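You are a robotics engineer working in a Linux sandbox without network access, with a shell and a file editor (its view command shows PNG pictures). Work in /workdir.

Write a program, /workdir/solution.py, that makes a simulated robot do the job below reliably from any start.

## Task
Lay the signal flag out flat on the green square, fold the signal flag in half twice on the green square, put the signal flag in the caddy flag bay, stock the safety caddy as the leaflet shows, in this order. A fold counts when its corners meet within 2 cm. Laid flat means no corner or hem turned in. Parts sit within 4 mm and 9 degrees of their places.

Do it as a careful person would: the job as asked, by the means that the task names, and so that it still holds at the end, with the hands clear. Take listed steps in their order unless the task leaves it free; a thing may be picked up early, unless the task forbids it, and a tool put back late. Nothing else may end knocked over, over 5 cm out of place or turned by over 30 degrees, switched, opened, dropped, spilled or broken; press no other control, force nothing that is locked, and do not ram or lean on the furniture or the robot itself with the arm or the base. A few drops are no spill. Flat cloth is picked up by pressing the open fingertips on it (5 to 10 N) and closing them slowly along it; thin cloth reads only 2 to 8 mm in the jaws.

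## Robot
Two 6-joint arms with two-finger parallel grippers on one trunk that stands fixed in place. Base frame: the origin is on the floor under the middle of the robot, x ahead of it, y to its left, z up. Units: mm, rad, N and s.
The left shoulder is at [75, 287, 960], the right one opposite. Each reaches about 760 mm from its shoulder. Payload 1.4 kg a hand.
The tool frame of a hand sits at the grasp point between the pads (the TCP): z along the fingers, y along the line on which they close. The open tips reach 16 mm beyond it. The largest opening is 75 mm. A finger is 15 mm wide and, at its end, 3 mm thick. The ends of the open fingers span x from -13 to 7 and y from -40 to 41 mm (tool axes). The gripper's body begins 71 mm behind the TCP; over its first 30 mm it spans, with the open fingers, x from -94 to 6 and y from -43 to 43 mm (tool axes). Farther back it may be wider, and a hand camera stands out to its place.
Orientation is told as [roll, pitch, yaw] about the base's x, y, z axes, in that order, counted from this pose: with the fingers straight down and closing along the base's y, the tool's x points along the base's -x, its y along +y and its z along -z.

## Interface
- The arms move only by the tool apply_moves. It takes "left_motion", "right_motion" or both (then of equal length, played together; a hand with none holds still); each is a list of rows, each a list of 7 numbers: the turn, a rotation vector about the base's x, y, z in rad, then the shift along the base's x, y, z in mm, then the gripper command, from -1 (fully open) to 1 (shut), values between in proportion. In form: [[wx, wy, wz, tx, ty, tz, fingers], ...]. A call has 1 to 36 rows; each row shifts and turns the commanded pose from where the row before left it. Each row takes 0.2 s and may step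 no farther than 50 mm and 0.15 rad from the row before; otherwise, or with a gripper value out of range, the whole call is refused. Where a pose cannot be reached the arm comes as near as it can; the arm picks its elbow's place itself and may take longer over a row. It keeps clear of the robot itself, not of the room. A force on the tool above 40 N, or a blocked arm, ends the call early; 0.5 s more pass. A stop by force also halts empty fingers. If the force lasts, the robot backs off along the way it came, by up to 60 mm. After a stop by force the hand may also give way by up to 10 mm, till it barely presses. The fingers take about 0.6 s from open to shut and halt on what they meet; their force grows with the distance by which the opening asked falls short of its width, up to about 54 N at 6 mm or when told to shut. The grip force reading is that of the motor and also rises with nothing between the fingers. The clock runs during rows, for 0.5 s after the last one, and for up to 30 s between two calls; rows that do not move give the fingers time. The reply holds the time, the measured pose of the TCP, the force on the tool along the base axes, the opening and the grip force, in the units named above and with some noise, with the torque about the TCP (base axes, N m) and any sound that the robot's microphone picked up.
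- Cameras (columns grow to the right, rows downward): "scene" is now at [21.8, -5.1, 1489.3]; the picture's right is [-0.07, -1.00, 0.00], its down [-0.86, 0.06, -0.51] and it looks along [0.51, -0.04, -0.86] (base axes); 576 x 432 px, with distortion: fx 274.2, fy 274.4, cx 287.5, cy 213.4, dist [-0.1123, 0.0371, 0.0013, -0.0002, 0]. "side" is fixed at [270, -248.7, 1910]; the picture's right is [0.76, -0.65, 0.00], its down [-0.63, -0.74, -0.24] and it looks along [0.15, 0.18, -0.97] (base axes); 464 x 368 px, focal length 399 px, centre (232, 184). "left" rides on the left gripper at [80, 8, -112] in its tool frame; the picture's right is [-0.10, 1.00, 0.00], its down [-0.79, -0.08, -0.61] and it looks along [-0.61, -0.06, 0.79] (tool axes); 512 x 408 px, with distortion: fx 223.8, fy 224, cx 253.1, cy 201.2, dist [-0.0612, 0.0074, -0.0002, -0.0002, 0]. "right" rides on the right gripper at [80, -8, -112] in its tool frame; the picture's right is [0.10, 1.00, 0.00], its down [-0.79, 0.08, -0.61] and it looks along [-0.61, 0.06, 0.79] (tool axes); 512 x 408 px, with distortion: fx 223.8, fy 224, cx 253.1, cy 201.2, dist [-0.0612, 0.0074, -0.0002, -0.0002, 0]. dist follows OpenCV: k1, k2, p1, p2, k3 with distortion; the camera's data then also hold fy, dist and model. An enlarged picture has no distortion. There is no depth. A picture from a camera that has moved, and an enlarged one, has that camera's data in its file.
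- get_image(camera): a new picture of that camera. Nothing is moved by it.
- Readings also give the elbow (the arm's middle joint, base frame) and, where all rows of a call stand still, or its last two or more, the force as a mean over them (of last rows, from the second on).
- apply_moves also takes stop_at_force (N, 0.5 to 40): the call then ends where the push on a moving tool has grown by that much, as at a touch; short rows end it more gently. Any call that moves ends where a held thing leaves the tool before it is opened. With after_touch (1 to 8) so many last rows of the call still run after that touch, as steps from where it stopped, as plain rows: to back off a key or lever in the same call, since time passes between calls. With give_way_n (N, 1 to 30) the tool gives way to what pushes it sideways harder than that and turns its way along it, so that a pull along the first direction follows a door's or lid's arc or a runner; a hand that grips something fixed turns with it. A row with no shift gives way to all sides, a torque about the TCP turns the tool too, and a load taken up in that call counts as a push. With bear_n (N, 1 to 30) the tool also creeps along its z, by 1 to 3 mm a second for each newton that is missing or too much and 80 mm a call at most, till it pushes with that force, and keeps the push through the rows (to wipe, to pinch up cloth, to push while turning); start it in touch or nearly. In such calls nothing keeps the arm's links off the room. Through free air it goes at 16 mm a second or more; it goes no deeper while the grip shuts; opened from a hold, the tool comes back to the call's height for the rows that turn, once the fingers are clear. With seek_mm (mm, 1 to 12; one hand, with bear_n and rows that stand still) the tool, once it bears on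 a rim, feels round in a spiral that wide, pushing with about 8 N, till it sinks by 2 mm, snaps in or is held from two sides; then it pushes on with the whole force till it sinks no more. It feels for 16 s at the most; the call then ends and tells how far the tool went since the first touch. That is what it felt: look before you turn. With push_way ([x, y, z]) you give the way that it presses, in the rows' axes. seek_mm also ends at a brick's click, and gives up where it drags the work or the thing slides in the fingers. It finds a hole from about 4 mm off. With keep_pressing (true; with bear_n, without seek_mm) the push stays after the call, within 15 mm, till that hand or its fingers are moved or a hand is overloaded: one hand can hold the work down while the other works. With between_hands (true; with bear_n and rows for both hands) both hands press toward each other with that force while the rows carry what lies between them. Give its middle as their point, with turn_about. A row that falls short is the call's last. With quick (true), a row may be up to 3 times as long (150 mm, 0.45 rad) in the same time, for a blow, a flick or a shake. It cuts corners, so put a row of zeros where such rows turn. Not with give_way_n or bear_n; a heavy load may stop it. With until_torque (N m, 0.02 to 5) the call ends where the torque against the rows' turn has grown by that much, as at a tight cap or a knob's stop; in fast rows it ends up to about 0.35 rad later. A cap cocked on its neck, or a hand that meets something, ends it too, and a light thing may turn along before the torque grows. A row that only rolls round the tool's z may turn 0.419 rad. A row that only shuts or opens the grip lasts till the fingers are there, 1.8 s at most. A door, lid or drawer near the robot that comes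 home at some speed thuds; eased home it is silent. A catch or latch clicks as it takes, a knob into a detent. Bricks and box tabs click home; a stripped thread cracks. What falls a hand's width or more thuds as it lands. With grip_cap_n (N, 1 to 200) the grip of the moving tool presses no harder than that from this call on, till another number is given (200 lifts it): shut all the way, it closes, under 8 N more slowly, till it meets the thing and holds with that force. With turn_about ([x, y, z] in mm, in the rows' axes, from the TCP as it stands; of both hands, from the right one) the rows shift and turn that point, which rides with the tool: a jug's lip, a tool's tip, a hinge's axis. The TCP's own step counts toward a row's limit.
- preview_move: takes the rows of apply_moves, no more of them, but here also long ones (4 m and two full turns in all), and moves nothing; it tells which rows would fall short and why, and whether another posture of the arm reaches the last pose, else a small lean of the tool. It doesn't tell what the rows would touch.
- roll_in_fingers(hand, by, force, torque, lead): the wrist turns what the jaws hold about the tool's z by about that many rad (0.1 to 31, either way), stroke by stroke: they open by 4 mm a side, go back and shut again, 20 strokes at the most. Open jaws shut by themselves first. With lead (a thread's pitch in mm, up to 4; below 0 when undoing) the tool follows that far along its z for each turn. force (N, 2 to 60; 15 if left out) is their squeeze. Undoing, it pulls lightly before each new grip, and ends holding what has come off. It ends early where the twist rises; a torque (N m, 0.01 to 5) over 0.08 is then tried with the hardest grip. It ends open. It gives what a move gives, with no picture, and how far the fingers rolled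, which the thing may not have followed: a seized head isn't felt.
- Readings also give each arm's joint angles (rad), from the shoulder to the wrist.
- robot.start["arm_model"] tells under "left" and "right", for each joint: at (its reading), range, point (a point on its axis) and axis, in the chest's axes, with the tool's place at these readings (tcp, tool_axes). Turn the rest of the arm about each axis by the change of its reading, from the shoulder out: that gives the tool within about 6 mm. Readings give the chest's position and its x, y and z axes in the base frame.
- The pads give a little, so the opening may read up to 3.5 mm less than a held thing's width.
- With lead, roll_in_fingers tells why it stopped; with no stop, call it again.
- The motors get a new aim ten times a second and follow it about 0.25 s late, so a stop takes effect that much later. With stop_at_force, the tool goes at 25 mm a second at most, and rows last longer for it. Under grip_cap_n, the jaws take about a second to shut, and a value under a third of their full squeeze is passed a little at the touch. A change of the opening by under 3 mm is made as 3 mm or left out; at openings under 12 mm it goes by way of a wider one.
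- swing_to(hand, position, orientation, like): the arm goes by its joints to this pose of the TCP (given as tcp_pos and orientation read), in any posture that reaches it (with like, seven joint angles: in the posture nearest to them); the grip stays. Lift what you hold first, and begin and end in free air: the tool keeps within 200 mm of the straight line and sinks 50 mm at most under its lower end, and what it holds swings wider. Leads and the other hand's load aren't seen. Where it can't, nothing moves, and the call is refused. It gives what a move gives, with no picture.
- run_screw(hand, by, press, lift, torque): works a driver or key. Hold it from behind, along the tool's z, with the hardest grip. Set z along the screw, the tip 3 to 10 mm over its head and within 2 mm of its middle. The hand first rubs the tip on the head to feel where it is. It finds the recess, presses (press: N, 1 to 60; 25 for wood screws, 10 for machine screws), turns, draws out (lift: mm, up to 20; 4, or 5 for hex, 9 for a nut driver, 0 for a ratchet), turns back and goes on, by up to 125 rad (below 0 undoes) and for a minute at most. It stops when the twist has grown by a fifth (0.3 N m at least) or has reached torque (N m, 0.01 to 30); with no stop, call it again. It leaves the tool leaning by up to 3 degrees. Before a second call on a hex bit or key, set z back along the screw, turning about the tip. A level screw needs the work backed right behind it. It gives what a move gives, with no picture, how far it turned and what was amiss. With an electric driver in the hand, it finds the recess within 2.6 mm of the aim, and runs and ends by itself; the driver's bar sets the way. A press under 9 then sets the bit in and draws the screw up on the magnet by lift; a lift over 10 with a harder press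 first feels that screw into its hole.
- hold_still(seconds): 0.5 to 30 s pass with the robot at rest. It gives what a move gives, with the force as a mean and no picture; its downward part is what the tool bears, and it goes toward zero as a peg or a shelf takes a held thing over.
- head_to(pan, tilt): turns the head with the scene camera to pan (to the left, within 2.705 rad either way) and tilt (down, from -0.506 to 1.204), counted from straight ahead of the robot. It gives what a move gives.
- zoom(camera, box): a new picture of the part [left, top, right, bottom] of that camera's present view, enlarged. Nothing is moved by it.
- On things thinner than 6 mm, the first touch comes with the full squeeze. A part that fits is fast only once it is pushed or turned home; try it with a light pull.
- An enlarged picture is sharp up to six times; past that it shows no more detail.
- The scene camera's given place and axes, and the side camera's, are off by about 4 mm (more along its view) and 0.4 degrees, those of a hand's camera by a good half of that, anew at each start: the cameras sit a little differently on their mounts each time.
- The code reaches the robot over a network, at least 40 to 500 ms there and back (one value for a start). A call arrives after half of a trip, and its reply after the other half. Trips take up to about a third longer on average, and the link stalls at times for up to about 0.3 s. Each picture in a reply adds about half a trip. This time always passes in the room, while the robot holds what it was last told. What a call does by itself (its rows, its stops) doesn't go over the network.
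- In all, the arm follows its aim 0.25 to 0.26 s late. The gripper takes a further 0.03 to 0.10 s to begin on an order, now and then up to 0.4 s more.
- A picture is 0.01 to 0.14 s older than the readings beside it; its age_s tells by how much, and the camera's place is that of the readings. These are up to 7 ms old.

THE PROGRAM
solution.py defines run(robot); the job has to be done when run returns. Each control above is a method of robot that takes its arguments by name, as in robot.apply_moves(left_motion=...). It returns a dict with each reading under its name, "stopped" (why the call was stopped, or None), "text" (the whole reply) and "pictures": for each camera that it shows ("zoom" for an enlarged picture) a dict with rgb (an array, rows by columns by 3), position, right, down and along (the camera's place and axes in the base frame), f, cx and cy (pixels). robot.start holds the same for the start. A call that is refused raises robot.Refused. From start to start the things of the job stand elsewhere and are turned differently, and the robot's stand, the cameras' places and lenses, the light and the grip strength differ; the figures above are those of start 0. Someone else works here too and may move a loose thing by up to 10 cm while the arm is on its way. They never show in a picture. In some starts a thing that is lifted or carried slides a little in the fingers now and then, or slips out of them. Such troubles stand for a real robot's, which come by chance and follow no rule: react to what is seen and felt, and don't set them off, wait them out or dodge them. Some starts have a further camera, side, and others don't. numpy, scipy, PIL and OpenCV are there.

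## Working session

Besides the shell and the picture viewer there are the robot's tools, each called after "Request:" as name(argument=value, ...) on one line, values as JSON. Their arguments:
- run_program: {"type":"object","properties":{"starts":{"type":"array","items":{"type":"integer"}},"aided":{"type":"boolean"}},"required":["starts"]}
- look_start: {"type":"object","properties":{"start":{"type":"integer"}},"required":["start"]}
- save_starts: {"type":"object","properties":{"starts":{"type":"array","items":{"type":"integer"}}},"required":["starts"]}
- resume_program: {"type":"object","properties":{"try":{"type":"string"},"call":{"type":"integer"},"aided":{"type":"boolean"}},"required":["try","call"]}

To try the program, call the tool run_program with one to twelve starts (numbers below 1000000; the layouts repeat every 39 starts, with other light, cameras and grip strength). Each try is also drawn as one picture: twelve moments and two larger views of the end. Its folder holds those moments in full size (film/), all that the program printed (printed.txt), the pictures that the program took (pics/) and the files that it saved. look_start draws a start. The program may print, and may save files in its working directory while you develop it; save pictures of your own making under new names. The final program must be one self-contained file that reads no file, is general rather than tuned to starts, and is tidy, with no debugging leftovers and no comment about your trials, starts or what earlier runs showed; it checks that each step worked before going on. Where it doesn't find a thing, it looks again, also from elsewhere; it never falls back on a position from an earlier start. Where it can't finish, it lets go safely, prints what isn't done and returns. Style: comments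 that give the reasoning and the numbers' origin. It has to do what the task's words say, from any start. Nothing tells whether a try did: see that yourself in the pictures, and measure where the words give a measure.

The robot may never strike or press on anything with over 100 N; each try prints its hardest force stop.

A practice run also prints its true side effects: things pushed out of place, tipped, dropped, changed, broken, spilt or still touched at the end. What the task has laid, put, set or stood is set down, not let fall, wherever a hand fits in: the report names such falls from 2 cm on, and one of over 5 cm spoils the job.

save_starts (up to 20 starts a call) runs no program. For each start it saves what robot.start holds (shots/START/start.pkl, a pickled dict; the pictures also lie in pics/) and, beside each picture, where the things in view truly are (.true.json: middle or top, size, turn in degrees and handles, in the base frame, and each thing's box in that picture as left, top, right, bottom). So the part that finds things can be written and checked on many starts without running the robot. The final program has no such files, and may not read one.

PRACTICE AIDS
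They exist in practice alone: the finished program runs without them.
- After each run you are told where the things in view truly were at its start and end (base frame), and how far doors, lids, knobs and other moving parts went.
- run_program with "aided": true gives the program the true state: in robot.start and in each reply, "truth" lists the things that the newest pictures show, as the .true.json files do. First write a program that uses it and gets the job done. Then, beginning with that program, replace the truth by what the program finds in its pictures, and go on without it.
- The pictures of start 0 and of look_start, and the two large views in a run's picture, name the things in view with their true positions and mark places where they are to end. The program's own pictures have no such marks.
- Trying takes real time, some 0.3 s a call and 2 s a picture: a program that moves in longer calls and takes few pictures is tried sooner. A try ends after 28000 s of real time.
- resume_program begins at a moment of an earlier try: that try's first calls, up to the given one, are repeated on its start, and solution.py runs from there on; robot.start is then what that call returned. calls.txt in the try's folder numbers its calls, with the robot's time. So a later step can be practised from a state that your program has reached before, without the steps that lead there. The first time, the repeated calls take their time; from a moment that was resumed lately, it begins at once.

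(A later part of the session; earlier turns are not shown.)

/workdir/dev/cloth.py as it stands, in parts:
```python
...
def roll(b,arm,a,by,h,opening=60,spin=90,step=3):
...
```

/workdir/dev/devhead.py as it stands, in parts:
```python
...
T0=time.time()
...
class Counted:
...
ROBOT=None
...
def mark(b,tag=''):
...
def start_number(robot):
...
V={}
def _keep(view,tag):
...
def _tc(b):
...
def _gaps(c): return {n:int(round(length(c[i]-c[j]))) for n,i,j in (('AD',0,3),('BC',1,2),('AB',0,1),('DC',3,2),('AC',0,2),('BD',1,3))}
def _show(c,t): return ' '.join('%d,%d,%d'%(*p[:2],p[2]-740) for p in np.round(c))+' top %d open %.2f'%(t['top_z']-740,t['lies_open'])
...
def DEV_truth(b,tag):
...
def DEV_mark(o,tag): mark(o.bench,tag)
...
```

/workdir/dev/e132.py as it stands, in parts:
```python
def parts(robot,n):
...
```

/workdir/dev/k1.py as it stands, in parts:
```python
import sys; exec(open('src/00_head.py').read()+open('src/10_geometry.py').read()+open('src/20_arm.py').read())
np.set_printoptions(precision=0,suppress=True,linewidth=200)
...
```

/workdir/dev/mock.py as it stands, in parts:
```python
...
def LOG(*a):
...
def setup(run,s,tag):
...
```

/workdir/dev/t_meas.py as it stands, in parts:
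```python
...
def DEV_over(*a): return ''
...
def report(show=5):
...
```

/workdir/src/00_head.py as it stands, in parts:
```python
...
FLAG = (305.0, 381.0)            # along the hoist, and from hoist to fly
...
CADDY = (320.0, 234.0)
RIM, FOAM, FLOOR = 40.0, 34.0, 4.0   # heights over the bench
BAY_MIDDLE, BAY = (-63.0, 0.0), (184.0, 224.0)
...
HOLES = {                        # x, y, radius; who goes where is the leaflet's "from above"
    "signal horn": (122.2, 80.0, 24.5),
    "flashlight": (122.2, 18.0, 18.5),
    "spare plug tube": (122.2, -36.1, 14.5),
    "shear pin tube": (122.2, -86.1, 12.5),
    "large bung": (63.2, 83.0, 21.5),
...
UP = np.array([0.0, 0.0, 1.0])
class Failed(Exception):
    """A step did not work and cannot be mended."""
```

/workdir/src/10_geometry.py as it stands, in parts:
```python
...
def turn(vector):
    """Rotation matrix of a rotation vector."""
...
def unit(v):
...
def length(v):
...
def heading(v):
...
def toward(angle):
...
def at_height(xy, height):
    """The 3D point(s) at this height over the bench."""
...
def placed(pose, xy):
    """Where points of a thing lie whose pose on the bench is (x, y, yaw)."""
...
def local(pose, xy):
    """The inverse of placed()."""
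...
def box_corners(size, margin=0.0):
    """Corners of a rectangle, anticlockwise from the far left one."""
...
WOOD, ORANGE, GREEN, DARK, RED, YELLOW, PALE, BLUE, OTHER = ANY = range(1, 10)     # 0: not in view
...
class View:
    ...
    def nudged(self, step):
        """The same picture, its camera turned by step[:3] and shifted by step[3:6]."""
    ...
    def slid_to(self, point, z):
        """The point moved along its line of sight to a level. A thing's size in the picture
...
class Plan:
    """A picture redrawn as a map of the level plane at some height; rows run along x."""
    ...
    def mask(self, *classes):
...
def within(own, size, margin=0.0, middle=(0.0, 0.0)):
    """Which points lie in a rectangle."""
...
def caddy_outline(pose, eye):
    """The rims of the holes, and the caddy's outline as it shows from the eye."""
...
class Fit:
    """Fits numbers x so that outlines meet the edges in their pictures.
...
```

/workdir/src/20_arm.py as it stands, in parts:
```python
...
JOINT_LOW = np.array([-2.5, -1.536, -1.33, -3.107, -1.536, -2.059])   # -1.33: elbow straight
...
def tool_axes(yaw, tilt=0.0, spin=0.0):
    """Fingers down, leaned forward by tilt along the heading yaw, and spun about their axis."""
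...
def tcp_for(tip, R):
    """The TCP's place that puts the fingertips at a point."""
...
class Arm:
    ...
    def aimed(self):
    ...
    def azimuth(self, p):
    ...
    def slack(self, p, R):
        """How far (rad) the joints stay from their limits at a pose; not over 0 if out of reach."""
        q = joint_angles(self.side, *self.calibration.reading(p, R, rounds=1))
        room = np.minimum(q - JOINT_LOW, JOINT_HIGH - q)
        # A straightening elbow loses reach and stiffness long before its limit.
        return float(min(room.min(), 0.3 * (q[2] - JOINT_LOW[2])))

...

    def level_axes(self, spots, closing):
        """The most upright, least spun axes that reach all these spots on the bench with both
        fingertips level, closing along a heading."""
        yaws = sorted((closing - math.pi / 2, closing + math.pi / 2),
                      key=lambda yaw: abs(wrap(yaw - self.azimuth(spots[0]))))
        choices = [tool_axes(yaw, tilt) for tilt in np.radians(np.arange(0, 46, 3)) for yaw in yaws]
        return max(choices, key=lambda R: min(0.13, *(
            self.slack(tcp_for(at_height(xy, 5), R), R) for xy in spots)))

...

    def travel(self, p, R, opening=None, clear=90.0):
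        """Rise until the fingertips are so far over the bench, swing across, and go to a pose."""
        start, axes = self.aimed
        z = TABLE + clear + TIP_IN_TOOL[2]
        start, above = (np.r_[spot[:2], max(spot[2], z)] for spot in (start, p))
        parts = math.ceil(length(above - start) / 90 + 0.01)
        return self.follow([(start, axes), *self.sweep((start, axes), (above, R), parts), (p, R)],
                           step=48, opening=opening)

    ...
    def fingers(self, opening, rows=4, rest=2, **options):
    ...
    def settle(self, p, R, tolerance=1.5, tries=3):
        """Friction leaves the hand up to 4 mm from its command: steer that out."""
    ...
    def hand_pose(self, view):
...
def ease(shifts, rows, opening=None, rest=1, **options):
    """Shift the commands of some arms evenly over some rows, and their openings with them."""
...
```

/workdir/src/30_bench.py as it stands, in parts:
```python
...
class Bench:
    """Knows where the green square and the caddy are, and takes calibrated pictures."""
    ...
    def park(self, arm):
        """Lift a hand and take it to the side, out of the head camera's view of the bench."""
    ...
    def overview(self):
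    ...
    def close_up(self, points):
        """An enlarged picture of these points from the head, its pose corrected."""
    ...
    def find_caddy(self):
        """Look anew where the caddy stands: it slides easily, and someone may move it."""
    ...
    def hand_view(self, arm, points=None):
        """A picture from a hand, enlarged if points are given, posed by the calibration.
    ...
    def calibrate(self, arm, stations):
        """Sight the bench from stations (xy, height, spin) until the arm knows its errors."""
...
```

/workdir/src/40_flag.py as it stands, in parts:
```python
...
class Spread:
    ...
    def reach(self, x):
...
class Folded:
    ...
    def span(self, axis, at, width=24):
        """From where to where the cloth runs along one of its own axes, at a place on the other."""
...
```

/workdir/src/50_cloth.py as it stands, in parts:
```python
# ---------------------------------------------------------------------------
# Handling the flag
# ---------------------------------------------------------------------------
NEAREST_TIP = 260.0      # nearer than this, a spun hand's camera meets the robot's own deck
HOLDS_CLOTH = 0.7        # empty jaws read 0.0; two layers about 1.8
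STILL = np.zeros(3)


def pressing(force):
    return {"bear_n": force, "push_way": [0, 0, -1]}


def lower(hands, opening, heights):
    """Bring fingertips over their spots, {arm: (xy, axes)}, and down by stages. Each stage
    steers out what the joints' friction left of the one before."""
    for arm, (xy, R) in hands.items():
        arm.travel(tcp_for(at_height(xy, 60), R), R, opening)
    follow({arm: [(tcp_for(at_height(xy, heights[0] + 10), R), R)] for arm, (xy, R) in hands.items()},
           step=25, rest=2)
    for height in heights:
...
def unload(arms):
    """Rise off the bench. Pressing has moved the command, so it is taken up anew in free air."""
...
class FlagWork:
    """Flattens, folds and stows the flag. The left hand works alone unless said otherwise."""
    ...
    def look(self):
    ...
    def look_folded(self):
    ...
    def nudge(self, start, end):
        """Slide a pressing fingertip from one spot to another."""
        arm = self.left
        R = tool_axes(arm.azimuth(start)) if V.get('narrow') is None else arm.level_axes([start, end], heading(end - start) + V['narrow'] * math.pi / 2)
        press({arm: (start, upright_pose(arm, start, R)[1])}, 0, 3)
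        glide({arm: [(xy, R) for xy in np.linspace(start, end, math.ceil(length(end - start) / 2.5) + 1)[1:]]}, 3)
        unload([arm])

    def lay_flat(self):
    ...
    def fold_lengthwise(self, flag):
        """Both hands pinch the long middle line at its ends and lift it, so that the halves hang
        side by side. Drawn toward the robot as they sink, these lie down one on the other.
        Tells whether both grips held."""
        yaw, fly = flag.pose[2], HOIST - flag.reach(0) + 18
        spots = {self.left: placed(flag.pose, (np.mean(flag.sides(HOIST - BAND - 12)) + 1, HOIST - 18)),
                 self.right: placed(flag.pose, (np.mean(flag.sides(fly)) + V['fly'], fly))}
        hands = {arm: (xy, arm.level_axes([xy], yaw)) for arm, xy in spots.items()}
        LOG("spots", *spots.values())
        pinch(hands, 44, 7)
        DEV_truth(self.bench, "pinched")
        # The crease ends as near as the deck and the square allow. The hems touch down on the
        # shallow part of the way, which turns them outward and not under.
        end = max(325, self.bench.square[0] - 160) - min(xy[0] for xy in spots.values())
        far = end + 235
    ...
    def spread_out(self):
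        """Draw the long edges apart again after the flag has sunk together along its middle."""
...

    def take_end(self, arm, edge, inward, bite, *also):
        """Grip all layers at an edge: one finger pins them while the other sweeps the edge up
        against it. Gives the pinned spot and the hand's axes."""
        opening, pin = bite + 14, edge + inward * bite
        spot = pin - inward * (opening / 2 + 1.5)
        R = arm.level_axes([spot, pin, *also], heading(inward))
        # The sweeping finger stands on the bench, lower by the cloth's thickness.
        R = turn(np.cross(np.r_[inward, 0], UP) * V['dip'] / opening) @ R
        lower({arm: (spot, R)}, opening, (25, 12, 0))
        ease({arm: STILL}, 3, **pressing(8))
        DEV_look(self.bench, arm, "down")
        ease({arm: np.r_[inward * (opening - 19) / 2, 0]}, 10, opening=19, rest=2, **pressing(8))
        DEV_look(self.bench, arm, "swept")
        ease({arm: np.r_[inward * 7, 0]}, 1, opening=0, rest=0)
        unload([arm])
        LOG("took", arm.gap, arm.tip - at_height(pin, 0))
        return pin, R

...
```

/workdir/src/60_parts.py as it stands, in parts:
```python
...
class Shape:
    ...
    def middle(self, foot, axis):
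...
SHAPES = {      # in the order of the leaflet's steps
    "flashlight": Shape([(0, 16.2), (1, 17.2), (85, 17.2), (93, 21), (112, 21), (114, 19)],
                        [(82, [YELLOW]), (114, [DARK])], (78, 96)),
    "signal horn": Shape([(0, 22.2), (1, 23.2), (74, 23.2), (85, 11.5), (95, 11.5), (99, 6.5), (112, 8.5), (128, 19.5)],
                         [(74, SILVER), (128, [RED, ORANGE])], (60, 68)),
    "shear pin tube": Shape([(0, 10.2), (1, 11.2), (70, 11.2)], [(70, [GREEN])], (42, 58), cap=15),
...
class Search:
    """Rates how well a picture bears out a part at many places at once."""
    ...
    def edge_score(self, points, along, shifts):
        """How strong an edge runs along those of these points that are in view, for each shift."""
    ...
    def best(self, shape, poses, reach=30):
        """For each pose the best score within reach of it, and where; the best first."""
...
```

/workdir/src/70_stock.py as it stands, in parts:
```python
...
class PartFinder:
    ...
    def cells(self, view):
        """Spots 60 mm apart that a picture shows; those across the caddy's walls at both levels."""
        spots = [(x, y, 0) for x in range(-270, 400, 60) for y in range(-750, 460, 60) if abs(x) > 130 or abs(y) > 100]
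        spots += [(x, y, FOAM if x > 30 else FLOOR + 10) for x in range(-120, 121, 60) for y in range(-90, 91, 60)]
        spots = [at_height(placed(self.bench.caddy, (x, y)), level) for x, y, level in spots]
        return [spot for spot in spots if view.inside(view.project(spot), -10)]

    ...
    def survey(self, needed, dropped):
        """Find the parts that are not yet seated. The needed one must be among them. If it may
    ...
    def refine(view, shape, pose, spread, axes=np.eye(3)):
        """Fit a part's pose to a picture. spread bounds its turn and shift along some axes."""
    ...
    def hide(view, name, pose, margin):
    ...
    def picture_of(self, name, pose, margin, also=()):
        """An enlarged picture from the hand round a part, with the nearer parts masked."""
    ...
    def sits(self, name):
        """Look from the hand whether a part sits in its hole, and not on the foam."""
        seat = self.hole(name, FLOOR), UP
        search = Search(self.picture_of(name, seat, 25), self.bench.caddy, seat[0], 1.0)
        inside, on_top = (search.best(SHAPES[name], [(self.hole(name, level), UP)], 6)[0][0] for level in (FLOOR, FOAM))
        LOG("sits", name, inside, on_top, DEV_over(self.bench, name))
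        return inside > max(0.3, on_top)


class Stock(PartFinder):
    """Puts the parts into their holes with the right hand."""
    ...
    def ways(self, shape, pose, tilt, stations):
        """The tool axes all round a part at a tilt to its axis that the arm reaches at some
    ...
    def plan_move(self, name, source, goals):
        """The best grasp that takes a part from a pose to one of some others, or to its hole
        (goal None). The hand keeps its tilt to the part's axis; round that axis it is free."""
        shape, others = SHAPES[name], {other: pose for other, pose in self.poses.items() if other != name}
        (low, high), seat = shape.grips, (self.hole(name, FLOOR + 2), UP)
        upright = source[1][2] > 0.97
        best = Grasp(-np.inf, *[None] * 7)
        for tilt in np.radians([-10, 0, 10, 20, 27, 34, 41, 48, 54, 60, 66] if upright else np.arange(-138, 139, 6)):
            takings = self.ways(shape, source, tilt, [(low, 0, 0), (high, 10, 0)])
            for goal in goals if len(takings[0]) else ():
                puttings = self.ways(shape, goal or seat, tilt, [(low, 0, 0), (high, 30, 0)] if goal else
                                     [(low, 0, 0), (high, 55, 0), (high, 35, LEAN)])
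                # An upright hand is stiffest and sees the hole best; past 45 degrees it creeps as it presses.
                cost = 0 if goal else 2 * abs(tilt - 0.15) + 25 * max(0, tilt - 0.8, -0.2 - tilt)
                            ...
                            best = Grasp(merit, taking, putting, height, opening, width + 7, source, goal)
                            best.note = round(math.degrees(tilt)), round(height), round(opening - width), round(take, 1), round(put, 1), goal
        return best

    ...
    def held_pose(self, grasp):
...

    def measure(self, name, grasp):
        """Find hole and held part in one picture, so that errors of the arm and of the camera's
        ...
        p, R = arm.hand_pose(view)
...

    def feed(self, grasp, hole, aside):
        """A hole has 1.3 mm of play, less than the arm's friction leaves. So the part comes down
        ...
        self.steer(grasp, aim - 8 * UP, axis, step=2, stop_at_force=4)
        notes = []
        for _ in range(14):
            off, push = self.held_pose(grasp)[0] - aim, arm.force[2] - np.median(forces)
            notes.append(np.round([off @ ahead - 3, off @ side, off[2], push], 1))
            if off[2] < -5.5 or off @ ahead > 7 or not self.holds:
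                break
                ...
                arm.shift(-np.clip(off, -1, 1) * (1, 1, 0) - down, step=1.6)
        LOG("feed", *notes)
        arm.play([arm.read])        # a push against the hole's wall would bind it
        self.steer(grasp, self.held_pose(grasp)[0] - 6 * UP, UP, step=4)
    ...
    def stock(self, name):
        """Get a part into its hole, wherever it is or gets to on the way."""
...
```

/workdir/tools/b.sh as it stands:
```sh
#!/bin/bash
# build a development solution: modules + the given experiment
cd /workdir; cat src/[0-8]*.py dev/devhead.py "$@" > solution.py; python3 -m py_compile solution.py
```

```bash
cd /workdir; cp src/50_cloth.py dev/old50b.py; cp src/70_stock.py dev/old70.py; python3 - <<'E'
import re
def sub(f,a,b,cnt=1):
    s=open(f).read(); assert s.count(a)>=1,(f,a); open(f,'w').write(s.replace(a,b) if cnt==0 else s.replace(a,b,cnt))
# ---- arm
sub('src/20_arm.py','0.3 * (q[2] - JOINT_LOW[2])))','0.45 * (q[2] - JOINT_LOW[2] - 0.2)))')
sub('src/20_arm.py','''    def travel(self, p, R, opening=None, clear=90.0):
        """Rise until the fingertips are so far over the bench, swing across, and go to a pose."""
        start, axes = self.aimed
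''','''    def travel(self, p, R, opening=None, clear=None):
        """Rise until the fingertips are so far over the bench, swing across, and go to a pose.
        Unless told, the right hand keeps over the tallest part (128 mm) on its side."""
        start, axes = self.aimed
        clear = clear or (150 if self.side == "right" else 90)
''')
# ---- stock
f='src/70_stock.py'
s=open(f).read()
a=s.index('    def measure(self'); b=s.index('    def feed(self')
s=s[:a]+'''    def find_held(self, view, shape, foot, axis, side):
        """The held part's pose in a picture from the hand, given where it was gripped."""
        search = Search(view, self.bench.caddy, foot, 1.0)
        # It may have slid down between the pads: its foot is the first full arc below the grip.
        outline, slides = shape.outline(foot, axis, view.p, spacing=1.0), np.arange(-18, 36.0)
        arc = ((outline.points - foot) @ axis < 3) & (np.abs(outline.along @ axis) < 0.1)
        scores = np.max([search.edge_score(outline.points[arc], outline.along[arc], aside * side - np.outer(slides, axis))
                         for aside in range(-3, 4)], axis=0)
        LOG("held", "".join(str(min(9, int(10 * x))) for x in scores))
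        if scores.max() < 0.35:
            return foot, axis
        slide = slides[np.argmax((scores > 0.7 * scores.max()) & (scores >= np.r_[scores[1:], 0]))]
        # Under 6 mm across the view, it is rather standing off to the front or back, which looks alike.
        level = foot[2] - slide * (slide * length(unit(foot - view.p)[:2]) > 6)
        foot = view.slid_to(foot - slide * axis, level)
        # Its size in the picture tells how far along the line of sight it is.
        ray, outline = unit(foot - view.p), shape.outline(foot, axis, view.p, spacing=2.0)
        grid = np.stack(np.meshgrid(np.arange(-24, 7.0), np.arange(-3, 3.1, 0.5), [-1.5, 0, 1.5]), -1).reshape(-1, 3)
        shifts = grid @ np.array([ray, side, np.cross(side, ray)])
        scores = search.edge_score(outline.points, outline.along, shifts) - 3e-4 * grid[:, 0] ** 2
        foot, axis = self.refine(view, shape, (foot + shifts[scores.argmax()], axis),
                                 [0.015, 0.02, 0.001, 2, 6, 6], np.c_[np.cross(side, axis), side, axis])
        # Size and level err alike, by about 2 mm; when far apart, it is the level that is wrong.
        by_level = view.slid_to(foot, level)
        farther = np.interp((foot - by_level) @ ray, [-40, -8, 6], [-40, -6, 4])
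        LOG("slide", slide, farther)
        return by_level + farther * unit(foot - view.p), axis

    def measure(self, name, grasp):
        """Find hole and held part in one picture, so that errors of the arm and of the camera's
        mount fall out. Gives whether the hole was made out."""
        bench, hole = self.bench, self.hole(name, FOAM)
        view = self.picture_of(name, self.held_pose(grasp), 14, also=[hole])
        p, R = self.arm.hand_pose(view)
        foot, axis = self.find_held(view, SHAPES[name], *self.held_pose(grasp), R[:, 1])
        for other, pose in {**self.poses, name: (foot, axis)}.items():
            self.hide(view, other, pose, 1.0)

        def scene(x):
            """The caddy shifted by x[:2] and turned about the hole; the hand lower by x[3]."""
            yaw = bench.caddy[2] + x[2]
            caddy = np.r_[hole[:2] + x[:2] - placed(np.array([0, 0, yaw]), HOLES[name][:2]), yaw]
            return [(view.nudged([0, 0, 0, 0, 0, -x[3]]), caddy_outline(caddy, view.p))]

        fit = Fit(scene, np.zeros(4), [4, 4, 0.015, 2.5], reaches=(18, 12, 8, 5, 3, 2))
        LOG("hole", fit.agreeing, fit.found.sum(), fit.x, "foot", foot - hole - fit.x[[0, 1, 3]], np.degrees(axis[:2]), DEV_over(self.bench, name))
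        if fit.agreeing <= max(8, 0.5 * fit.found.sum()):
            return False
        bench.caddy = bench.caddy + np.r_[fit.x[:2], 0]
        grasp.held = R.T @ (foot - fit.x[3] * UP - p), R.T @ axis
        return True

'''+s[b:]
open(f,'w').write(s)
sub(f,'return inside > max(0.3, on_top)','return inside > max(0.5, on_top)')
sub(f,'''        spots = [(x, y, 0) for x in range(-270, 400, 60) for y in range(-750, 460, 60) if abs(x) > 130 or abs(y) > 100]
''','''        spots = [(x, y, 0) for x in range(-270, 400, 60) for y in range(-750, 460, 60)
                 if x < -130 or abs(y) > (190 if x > 200 else 100) or 130 < x < 200]
''')
sub(f,'''those across the caddy's walls at both levels."""''','''those across the caddy's walls at both levels.
        The leaflet behind the caddy is left out: it has drawings of the parts."""''')
sub(f,'''                            best.note = round(math.degrees(tilt)), round(height), round(opening - width), round(take, 1), round(put, 1), goal
''','''                            DEV_note(best, round(math.degrees(tilt)), round(height), round(opening - width), round(take, 1), round(put, 1), goal)
''')
sub(f,'''        notes = []
''','')
sub(f,'''            notes.append(np.round([off @ ahead - 3, off @ side, off[2], push], 1))
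''','''            LOG("feed", np.round([off @ ahead - 3, off @ side, off[2], push], 1))
''')
sub(f,'''        LOG("feed", *notes)
''','')
# ---- cloth
f='src/50_cloth.py'
s=open(f).read()
a=s.index('    def take_end(self')
s=s[:a]+'''    def take_end(self, arm, edge, inward, bite):
        """Grip all layers at an edge: one finger pins them a bite inside it while the other
        sweeps the edge up against it. Gives the pinned spot and the hand's axes."""
        opening, pin = bite + 20, edge + inward * bite
        spot = pin - inward * (opening / 2 + 1.5)
        R = arm.level_axes([spot, pin], heading(inward))
        # The sweeping finger stands on the bench, lower by the cloth's thickness.
        R = turn(np.cross(np.r_[inward, 0], UP) * 1.8 / opening) @ R
        lower({arm: (spot, R)}, opening, (25, 12, 0))
        ease({arm: STILL}, 3, **pressing(7))
        ease({arm: np.r_[inward * (opening - 19) / 2, 0]}, 10, opening=19, rest=2, **pressing(7))
        ease({arm: np.r_[inward * 7, 0]}, 1, opening=0, rest=0)
        unload([arm])
        LOG("took", arm.gap, arm.tip - at_height(pin, 0))
        return pin, R

    def fold_across(self, strip):
        """The fly end is carried over onto the hoist end, on a low arc that lets the fold roll.
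        It is gripped near the open edge, so that its two corners stay together."""
        arm, left = self.left, toward(strip.pose[2] + math.pi / 2)
        fly, hoist = (strip.end(side, V['inset']) for side in (-1, 1))
        pin, R = self.take_end(arm, fly, left, V['bite'])
        goal = hoist - (V['bite'] - V['ahead']) * left
        LOG("goal", fly, hoist, goal)
        # The hem stands up between the jaws. Leaning the hand over lays it down.
        lean = np.cross(UP, np.r_[left, 0]) * math.radians(V['lean'])
        way = [(at_height(xy, height), turn(share * lean) @ R) for xy, height, share in (
            (pin + 25 * left, 40, 0), (pin + 60 * left, 62, 0.1), (goal - 110 * left, 70, 0.6),
            (goal - 30 * left, 58, 0.9), (goal - 3 * left, 40, 1), (goal, 10, 1))]
        held = carry({arm: way[:2]})
        DEV_truth(self.bench, "lifted")
        held = held and carry({arm: way[2:4]})
        DEV_hand(self.bench, arm, "over")
        held = held and carry({arm: way[4:]}, step=6)
        if held:
            arm.settle(tcp_for(*way[-1]), way[-1][1])
            DEV_hand(self.bench, arm, "landed")
            ease({arm: 8 * UP}, 4, opening=20)
            ease({arm: -45 * arm.aimed[1][:, 2]}, 8)
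        return held

    def stow(self, packet):
        """The right hand takes all four layers at the last fold, where none can slip out.
        The packet then trails over the wall into the bay. Tells whether the grip held."""
        arm, bench = self.right, self.bench
        bench.find_caddy()
        # First it is slid in line with the bay and into that hand's reach.
        goal = np.array([placed(bench.caddy, BAY_MIDDLE)[0], max(bench.square[1] - 80, 155)])
        shift = np.minimum(goal - packet.pose[:2], (np.inf, 0))
        if length(shift) > 30:
            start = packet.pose[:2] + 45 * unit(shift)
            self.nudge(start, start + shift)
            packet = self.look_folded()
            DEV_mark(self, "towed")
        left = toward(packet.pose[2] + math.pi / 2)
        pin, R = self.take_end(arm, packet.end(-1), left, 32)
        DEV_truth(self.bench, "nose")
        # Along the bay's middle line, from its left wall: y and height.
        way = [(150, 58), (112, 62), (40, 55), (-30, 40), (-76, 20)]
        upright = tool_axes(bench.caddy[2])
        held = carry({arm: [(at_height(pin - 10 * left, 45), R)]}) and carry(
            {arm: [(at_height(placed(bench.caddy, (BAY_MIDDLE[0], y)), height), upright) for y, height in way]})
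        ease({arm: STILL}, 4, opening=22)
        ease({arm: 70 * UP}, 7)
        return held

    def in_bay(self):
        """Whether the bay shows cloth, and none is left beside the caddy or over its wall."""
        bench = self.bench
        bench.park(self.right)
        bench.find_caddy()
        corners = placed(bench.caddy, box_corners((BAY[0] + 60, 400)) + (BAY_MIDDLE[0], 80))
        view = bench.close_up(at_height(corners, 20))
        DEV_bay(bench, view)
        plan = Plan(view, corners.min(0), corners.max(0), RIM, 2.0)
        cloth, own = ndimage.binary_opening(plan.mask(RED, YELLOW), iterations=2), local(bench.caddy, plan.xy)
        inside, outside = (4 * (cloth & where).sum() for where in (within(own, BAY, 0, BAY_MIDDLE), own[..., 1] > CADDY[1] / 2 + 4))
        LOG("bay", inside, outside)
        return inside > 8000 and outside < 600

    # ----- the steps, each checked and tried again --------------------------
    def fold_once(self):
        for _ in range(3):
            flag = self.lay_flat()
            DEV_mark(self, "flat")
            held = self.fold_lengthwise(flag)
            strip = self.look_folded()
            DEV_mark(self, "one")
            if held:
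                return strip
            self.spread_out()
            DEV_mark(self, "respread")
        raise Failed("the flag kept slipping from the fingers")

    def fold_again(self, strip):
        for _ in range(3):
            self.fold_across(strip)
            strip = self.look_folded()
            DEV_mark(self, "two")
            if strip.size[1] < FLAG[1] - 50:
                break
        return strip

    def put_away(self, packet):
        for _ in range(3):
            self.stow(packet)
            if self.in_bay():
                return
            packet = self.look_folded()
        raise Failed("the flag would not go into the bay")
'''
s=s.replace('''tool_axes(arm.azimuth(start)) if V.get('narrow') is None else arm.level_axes([start, end], heading(end - start) + V['narrow'] * math.pi / 2)''','tool_axes(arm.azimuth((start + end) / 2))')
s=s.replace("math.ceil(length(end - start) / 2.5) + 1","math.ceil(length(end - start) / 3.5) + 1")
s=s.replace("+ V['fly'], fly","+ 1, fly")
open(f,'w').write(s)
open('src/40_flag.py','a').write('''    def end(self, side, inset=None):
        """A spot on its right (-1) or left (1) end: some mm from the far edge, else in the middle."""
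        pick = max(side, 0)
        near, far = self.span(0, self.span(1, 0, width=100)[pick] - side * 35, width=40)
        x = (near + far) / 2 if inset is None else far - inset
        return placed(self.pose, (x, self.span(1, x, width=40)[pick]))

''')
open('src/80_run.py','w').write('''
# ---------------------------------------------------------------------------
# The job
# ---------------------------------------------------------------------------
def get_ready(bench):
    """Find square and caddy, and let each hand learn its errors where it is going to work."""
    bench.park(bench.left)
    bench.park(bench.right)
    bench.survey()
    # x and y from the middle of the square or the caddy, height, spin
    for arm, frame, stations in (
            (bench.left, bench.square, [(30, -220, 200, 0), (-40, -330, 150, 0), (60, -150, 130, -0.3),
                                        (-60, -100, 230, 0), (-110, -200, 150, 0.6), (-110, 130, 160, -0.7),
                                        (-100, 0, 220, 0), (-60, 300, 170, -1.2), (0, 250, 150, 0.9)]),
            (bench.right, bench.caddy, [(-60, -60, 260, 0), (40, -100, 220, 0.6), (-100, 0, 170, -0.6), (60, 30, 170, 0),
                                        (-60, 200, 170, 0), (-120, 120, 150, 0.5), (20, 0, 130, 0)])):
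        bench.calibrate(arm, [(placed(frame, (x, y)), height, spin) for x, y, height, spin in stations])
        bench.park(arm)
''')
open('dev/devhead.py','a').write('''
def DEV_note(g,*a): g.note=a
def DEV_hand(b,arm,tag):
    if not ROBOT.truth: return
    v,_=b.hand_view(arm,arm.tip+np.array([[90,-30,0],[-90,-30,0],[90,90,-50],[-90,90,-50]])); _keep(v,'h'+tag); c,t=_tc(b); LOG('  ',tag,_show(c,t),'tip',arm.tip-[0,0,740])
def DEV_bay(b,v):
    _keep(v,'bay'); c,t=_tc(b)
    if t: LOG('BAY',_show(c,t),_gaps(c))
''')
E
cat > dev/e135.py <<'E'
_carry=carry
def carry(ways,step=8.0):
    if len(ways)==2 and V.get('slip'):
        side,k,z=V.pop('slip'); arm=[a for a in ways if a.side==side][0]
        if k==0: _carry({a:[(at_height(w[0][0],z),w[0][1])] for a,w in ways.items()})
        else: _carry({a:w[:k] for a,w in ways.items()}); ways={a:w[k-1:] for a,w in ways.items()}
        arm.fingers(14,rows=1,rest=2); arm.fingers(0,rows=1,rest=1); LOG('SLIPPED',side,k)
    return _carry(ways,step)
def run(robot):
    n=start_number(robot)
    try:
        b=Bench(Counted(robot)); get_ready(b); LOG('start',n); mark(b,'ready')
        V.update(inset=[34,44][n//2%2],bite=30,ahead=14,lean=[36,50][n%2],limit=640,slip={23:('left',0,45),28:('right',0,70),30:('left',3,0)}.get(n))
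        slip=V['slip']; LOG(V); w=FlagWork(b)
        try:
            w.put_away(w.fold_again(w.fold_once())); mark(b,'stowed')
        except Failed as e: LOG('FAILED',e)
        if slip or time.time()-T0>1850: return
        s=Stock(b); b.park(b.left)
        try:
            for name in SHAPES: s.stock(name); mark(s,name)
        except Failed as e: LOG('FAILED',e)
        b.park(b.right); b.overview()
    except SystemExit: LOG('LIMIT')
E
tools/b.sh dev/e135.py; cat > /tmp/m1.py <<'E'
exec(open('/workdir/dev/mock.py').read())
V.update(inset=40,bite=30,ahead=14,lean=50)
Bench.find_caddy=lambda s:None
for s in (1,2,3,4,5,6,7,8,10,11,12,16):
    VERBOSE=s==4
    b,f=setup('134',s,'flat'); print('start',s,b.square.round()); w=FlagWork(b); V['slip']=('left',s%2*3,40); w.fold_lengthwise(w.look())
    b,f=setup('134',s,'one'); w=FlagWork(b); w.fold_across(w.look_folded())
    b,f=setup('134',s,'two'); w=FlagWork(b); w.stow(w.look_folded())
    b,f=setup('134',s,'stowed'); w=FlagWork(b); VERBOSE=1; LOG(w.in_bay()); VERBOSE=0
E
python3 /tmp/m1.py 2>&1 | cut -c1-170 | grep -v -E "^(BAY|True|   right 1[0-9] \[ *1[01])" | head -120; cat > /tmp/a.py <<'E'
exec(open('/workdir/dev/t_meas.py').read()); report(4)
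E
OMP_NUM_THREADS=1 python3 /tmp/a.py
```

```text
start 1 [436. 262.  -0.]
TIGHT left [415. 460. 771.] [ 1.88  0.72  0.52 -0.03  0.87  1.22]
TIGHT left [415. 460. 771.] [ 1.88  0.72  0.52 -0.03  0.87  1.22]
TIGHT left [415. 460. 771.] [ 1.88  0.72  0.52 -0.03  0.87  1.22]
TIGHT left [416. 460. 772.] [ 1.88  0.64  0.36 -0.15  0.86  1.21]
TIGHT left [416. 460. 772.] [ 1.88  0.64  0.36 -0.15  0.86  1.21]
TIGHT left [416. 460. 772.] [ 1.88  0.64  0.36 -0.15  0.86  1.21]
TIGHT left [416. 460. 772.] [ 1.88  0.54  0.19 -0.26  0.87  1.21]
TIGHT left [416. 460. 772.] [ 1.88  0.54  0.19 -0.26  0.87  1.21]
TIGHT left [416. 460. 772.] [ 1.88  0.54  0.19 -0.26  0.87  1.21]
TIGHT left [416. 460. 774.] [ 1.88  0.55  0.19 -0.26  0.87  1.21]
TIGHT left [416. 460. 776.] [ 1.88  0.55  0.19 -0.27  0.87  1.21]
TIGHT left [416. 460. 778.] [ 1.88  0.56  0.2  -0.27  0.87  1.21]
TIGHT left [416. 460. 780.] [ 1.88  0.56  0.2  -0.27  0.87  1.21]
TIGHT left [416. 460. 780.] [ 1.88  0.56  0.2  -0.27  0.87  1.21]
TIGHT left [415. 465. 784.] [ 1.87  0.5   0.05 -0.36  0.87  1.21]
TIGHT left [415. 469. 787.] [ 1.86  0.48 -0.   -0.4   0.87  1.2 ]
TIGHT left [415. 473. 791.] [ 1.86  0.49 -0.   -0.41  0.88  1.19]
TIGHT left [415. 477. 795.] [ 1.85  0.49 -0.   -0.42  0.88  1.18]
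TIGHT left [414. 481. 799.] [ 1.84  0.5  -0.   -0.43  0.89  1.18]
TIGHT left [414. 485. 803.] [ 1.83  0.51 -0.   -0.44  0.89  1.17]
TIGHT left [414. 489. 806.] [ 1.83  0.51 -0.   -0.45  0.89  1.16]
TIGHT left [413. 494. 810.] [ 1.82  0.52 -0.   -0.46  0.9   1.16]
TIGHT left [413. 494. 810.] [ 1.82  0.52 -0.   -0.46  0.9   1.16]
bay 16964 0
start 2 [386.  67.   0.]
bay 19320 0
start 3 [388. 162.   0.]
bay 21168 0
start 4 [384. 213.  -0.]
SPREAD [396. 227.  -2.] reach [376, 374, 368, 362, 332]  err [12.6 10.8  0.5] | 247,412,0 246,44,0 540,51,4 534,401,7 top 14 open 0.94
spots [391.06 399.72] [394.95  65.44]
   left 12 [391. 400. 800.] tilt 0 gap 44 {}
   right 30 [395.  65. 800.] tilt 3 gap 44 {}
   left 4 [391. 400. 760.] tilt 0 gap 44 {}
   right 4 [395.  65. 760.] tilt 3 gap 44 {}
   left 4 [391. 400. 750.] tilt 0 gap 44 {}
   right 4 [395.  65. 750.] tilt 3 gap 44 {}
   left 4 [391. 400. 738.] tilt 0 gap 44 {}
   right 4 [395.  65. 738.] tilt 3 gap 44 {}
   left 4 [391. 400. 738.] tilt 0 gap 44 {'bear_n': 7}
   right 4 [395.  65. 738.] tilt 3 gap 44 {'bear_n': 7}
down [ 0.09 -0.06 -1.96] [0. 0. 0.] [ 0.08 -0.04 -2.03] [0. 0. 0.]
   left 8 [391. 400. 738.] tilt 0 gap 19 {'bear_n': 7}
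   right 8 [395.  65. 738.] tilt 3 gap 19 {'bear_n': 7}
   left 1 [391. 400. 738.] tilt 0 gap 0 {}
   right 1 [395.  65. 738.] tilt 3 gap 0 {}
   left 6 [391. 400. 760.] tilt 0 gap 0 {}
   right 6 [395.  65. 760.] tilt 3 gap 0 {}
pinched 2.0 2.0
   pinched 247,412,0 246,44,0 540,51,4 534,401,7 top 14 open 0.94 Bw 367 Cw 349
   left 3 [391. 400. 780.] tilt 0 gap 0 {}
   right 3 [395.  65. 780.] tilt 3 gap 0 {}
carried [391.06 399.72 780.  ] 2.0 [394.95  65.44 780.  ] 2.0
   left 3 [391. 400. 780.] tilt 0 gap 14 {}
   left 2 [391. 400. 780.] tilt 0 gap 0 {}
SLIPPED left 0
   left 31 [560. 395. 892.] tilt 22 gap 0 {}
   right 31 [564.  60. 892.] tilt 35 gap 0 {}
carried [559.92 394.6  892.  ] 2.0 [563.81  60.33 892.  ] 2.0
   up 247,412,0 246,44,0 540,51,4 534,401,7 top 14 open 0.94 Bw 367 Cw 349
   left 36 [330. 402. 755.] tilt 32 gap 0 {}
   right 36 [334.  67. 755.] tilt 32 gap 0 {}
   left 1 [325. 402. 750.] tilt 32 gap 0 {}
   right 1 [329.  67. 750.] tilt 32 gap 0 {}
carried [325.03 401.71 750.  ] 2.0 [328.92  67.44 750.  ] 2.0
   laid 247,412,0 246,44,0 540,51,4 534,401,7 top 14 open 0.94 Bw 367 Cw 349
   left 5 [325. 402. 755.] tilt 32 gap 22 {}
   right 5 [329.  67. 755.] tilt 32 gap 22 {}
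   left 7 [305. 402. 815.] tilt 32 gap 22 {}
   right 7 [309.  68. 816.] tilt 32 gap 22 {}
FOLDED [376. 238.  -1.] [130. 367.] 443,414,0 429,48,0 437,48,0 440,403,6 top 19 open 0.44 {'AD': 13, 'BC': 8, 'AB': 366, 'DC': 355, 'AC': 366, 'BD': 355}
   left 22 [398.  52. 800.] tilt 2 gap 50 {}
   left 4 [398.  52. 775.] tilt 2 gap 50 {}
   left 4 [398.  52. 765.] tilt 2 gap 50 {}
   left 4 [398.  52. 752.] tilt 2 gap 50 {}
   left 4 [398.  52. 740.] tilt 2 gap 50 {}
   left 4 [398.  52. 740.] tilt 2 gap 50 {'bear_n': 7}
   left 12 [398.  68. 740.] tilt 2 gap 19 {'bear_n': 7}
   left 1 [398.  75. 740.] tilt 2 gap 0 {}
   left 6 [398.  75. 762.] tilt 2 gap 0 {}
took 2.0 [-0.34 -4.36 22.12]
goal [397.69  48.95] [401.32 416.06] [400.96 400.06]
   left 11 [400. 139. 802.] tilt 3 gap 0 {}
carried [399.74 138.93 802.  ] 2.0
   lifted 443,414,0 429,48,0 437,48,0 440,403,6 top 19 open 0.44 Bw -82 Cw -90
   left 31 [400. 370. 798.] tilt 43 gap 0 {}
carried [400.27 370.07 798.  ] 2.0
   over 443,414,0 429,48,0 437,48,0 440,403,6 top 19 open 0.44 tip [400.27 370.07  58.  ]
   left 12 [401. 400. 750.] tilt 48 gap 0 {}
carried [400.96 400.06 750.  ] 2.0
   landed 443,414,0 429,48,0 437,48,0 440,403,6 top 19 open 0.44 tip [400.96 400.06  10.  ]
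   left 5 [401. 400. 758.] tilt 48 gap 20 {}
TIGHT left [395. 442. 791.] [1.9  0.87 0.74 0.01 0.91 1.23]
TIGHT left [395. 446. 794.] [ 1.89  0.86  0.71 -0.01  0.91  1.22]
TIGHT left [395. 450. 798.] [ 1.89  0.85  0.67 -0.04  0.91  1.22]
TIGHT left [395. 450. 798.] [ 1.89  0.85  0.67 -0.04  0.91  1.22]
   left 9 [402. 434. 788.] tilt 48 gap 20 {}
FOLDED [376. 121. -11.] [142. 184.] 410,36,7 421,22,0 426,17,1 415,42,2 top 28 open 0.24 {'AD': 9, 'BC': 7, 'AB': 19, 'DC': 27, 'AC': 26, 'BD': 21}
   left 23 [331. 121. 800.] tilt 0 gap 0 {}
   left 4 [331. 121. 760.] tilt 0 gap 0 {}
   left 4 [331. 121. 750.] tilt 0 gap 0 {}
   left 4 [331. 121. 738.] tilt 0 gap 0 {}
   left 4 [331. 121. 738.] tilt 0 gap 0 {'bear_n': 3}
down [ 0.09 -0.03 -1.96] [0. 0. 0.]
   left 12 [291. 121. 738.] tilt 0 gap 0 {'bear_n': 3}
glided [-0.   -0.   -1.96] [0. 0. 0.]
   left 6 [291. 121. 760.] tilt 0 gap 0 {}
   left 24 [111. 627. 965.] tilt 14 gap 0 {}
FOLDED [376. 121. -11.] [142. 184.] 410,36,7 421,22,0 426,17,1 415,42,2 top 28 open 0.24 {'AD': 9, 'BC': 7, 'AB': 19, 'DC': 27, 'AC': 26, 'BD': 21}
MARK towed
   right 28 [358.  36. 800.] tilt 2 gap 52 {}
   right 3 [358.  36. 775.] tilt 2 gap 52 {}
   right 4 [358.  36. 765.] tilt 2 gap 52 {}
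   right 4 [358.  36. 752.] tilt 2 gap 52 {}
   right 4 [358.  36. 740.] tilt 2 gap 52 {}
   right 4 [358.  36. 740.] tilt 2 gap 52 {'bear_n': 7}
   right 12 [362.  52. 740.] tilt 2 gap 19 {'bear_n': 7}
   right 1 [363.  59. 740.] tilt 2 gap 0 {}
   right 6 [363.  59. 762.] tilt 2 gap 0 {}
154 notok 0 mean [-0.03  0.15  0.2 ] std [1.44 0.65 1.06] mad [1.31 0.53 0.91] >4: [2 0 1] >7: [0 0 0]
131_start11/s241_p_spare_plug_tube 0 True [-4.06 -0.22  3.35] 1 1 11 []
131_start3/s133_p_spare_plug_tube 0 True [-4.01  0.33  2.95] 1 2 8 []
133_start15/s090_p_signal_horn 1 True [-3.8  -1.09 -4.52] 3 1 2 []
```

```bash
cd /workdir; python3 - <<'E'
def sub(f,a,b,cnt=1):
    s=open(f).read(); assert s.count(a)>=1,(f,a); open(f,'w').write(s.replace(a,b,cnt))
sub('src/20_arm.py','''    def level_axes(self, spots, closing):
        """The most upright, least spun axes that reach all these spots on the bench with both
        fingertips level, closing along a heading."""
''','''    def level_axes(self, spots, closing, later=()):
        """The most upright, least spun axes that reach all these spots on the bench with both
        fingertips level, closing along a heading, and then some later (fingertip place, turn)."""
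        stations = [(at_height(xy, 5), np.eye(3)) for xy in spots] + list(later)
''')
sub('src/20_arm.py','''            self.slack(tcp_for(at_height(xy, 5), R), R) for xy in spots)))''','''            self.slack(tcp_for(tip, turned @ R), turned @ R) for tip, turned in stations)))''')
f='src/50_cloth.py'
sub(f,'def take_end(self, arm, edge, inward, bite):','def take_end(self, arm, edge, inward, bite, later=()):')
sub(f,'R = arm.level_axes([spot, pin], heading(inward))','R = arm.level_axes([spot, pin], heading(inward), later)')
sub(f,'''        pin, R = self.take_end(arm, fly, left, V['bite'])
        goal =''','''        goal =''')
sub(f,'''        way = [(at_height(xy, height), turn(share''','''        pin, R = self.take_end(arm, fly, left, V['bite'], [(at_height(goal + 22 * left, 42), turn(lean))])
        way = [(at_height(xy, height), turn(share''')
sub(f,'''ease({arm: -45 * arm.aimed[1][:, 2]}, 8)''','''ease({arm: np.r_[22 * left, 24]}, 6)
            ease({arm: np.r_[-10 * toward(strip.pose[2]), 25]}, 3)''')
E
sed -i 's/lean=\[36,50\]/lean=[34,48]/' dev/e135.py; tools/b.sh dev/e135.py; cat > /tmp/m1.py <<'E'
exec(open('/workdir/dev/mock.py').read())
V.update(inset=40,bite=30,ahead=14,lean=48)
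Bench.find_caddy=lambda s:None
for s in (1,2,3,4,5,6,7,8,10,11,12,16):
    b,f=setup('134',s,'flat'); w=FlagWork(b); V['slip']=('left',s%2*3,40); w.fold_lengthwise(w.look())
    b,f=setup('134',s,'one'); w=FlagWork(b); te=w.take_end
    def t2(*a):
        r=te(*a); print('start',s,b.square.round(),'tilt',round(math.degrees(math.acos(-r[1][2,2])))); return r
    w.take_end=t2; w.fold_across(w.look_folded()); b.park(b.left); print('   low',round(f.low,2))
    b,f=setup('134',s,'two'); w=FlagWork(b); w.stow(w.look_folded())
E
python3 /tmp/m1.py 2>&1 | cut -c1-170 | head -60
```

```text
start 1 [436. 262.  -0.] tilt 21
   low 0.09
start 2 [386.  67.   0.] tilt 12
   low 0.34
start 3 [388. 162.   0.] tilt 4
   low 0.09
start 4 [384. 213.  -0.] tilt 6
   low 0.07
start 5 [485. 156.  -0.] tilt 4
   low 0.07
start 6 [432. 112.   0.] tilt 6
   low 0.18
start 7 [485.  65.  -0.] tilt 21
   low 0.34
start 8 [436. 268.   0.] tilt 18
   low 0.08
start 10 [435. 161.  -0.] tilt 2
   low 0.07
start 11 [383. 163.  -0.] tilt 4
   low 0.07
start 12 [377. 159.   0.] tilt 2
   low 0.07
start 16 [537. 216.   0.] tilt 15
   low 0.09
```

```bash
cd /workdir && cat dev/e135.py && wc -l src/*.py solution.py && head -c 600 solution.py
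```

```text
_carry=carry
def carry(ways,step=8.0):
    if len(ways)==2 and V.get('slip'):
        side,k,z=V.pop('slip'); arm=[a for a in ways if a.side==side][0]
        if k==0: _carry({a:[(at_height(w[0][0],z),w[0][1])] for a,w in ways.items()})
        else: _carry({a:w[:k] for a,w in ways.items()}); ways={a:w[k-1:] for a,w in ways.items()}
        arm.fingers(14,rows=1,rest=2); arm.fingers(0,rows=1,rest=1); LOG('SLIPPED',side,k)
    return _carry(ways,step)
def run(robot):
    n=start_number(robot)
    try:
        b=Bench(Counted(robot)); get_ready(b); LOG('start',n); mark(b,'ready')
        V.update(inset=[34,44][n//2%2],bite=30,ahead=14,lean=[34,48][n%2],limit=640,slip={23:('left',0,45),28:('right',0,70),30:('left',3,0)}.get(n))
        slip=V['slip']; LOG(V); w=FlagWork(b)
        try:
            w.put_away(w.fold_again(w.fold_once())); mark(b,'stowed')
        except Failed as e: LOG('FAILED',e)
        if slip or time.time()-T0>1850: return
        s=Stock(b); b.park(b.left)
        try:
            for name in SHAPES: s.stock(name); mark(s,name)
        except Failed as e: LOG('FAILED',e)
        b.park(b.right); b.overview()
    except SystemExit: LOG('LIMIT')
    41 src/00_head.py
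   291 src/10_geometry.py
   331 src/20_arm.py
   194 src/30_bench.py
   126 src/40_flag.py
   460 src/50_cloth.py
   165 src/60_parts.py
   592 src/70_stock.py
    18 src/80_run.py
  2410 solution.py
  4628 total
"""Flatten and fold the signal flag, stow it, and stock the safety caddy."""
import copy
import math

import cv2
import numpy as np
from scipy import ndimage
from scipy.optimize import least_squares
from scipy.spatial.transform import Rotation

# ---------------------------------------------------------------------------
# The things of the job. Lengths are in mm and were measured in enlarged
# pictures. Where the things stand is always found anew.
# ---------------------------------------------------------------------------
TABLE = 740.0                    # height of the bench top
SQUARE = (
```

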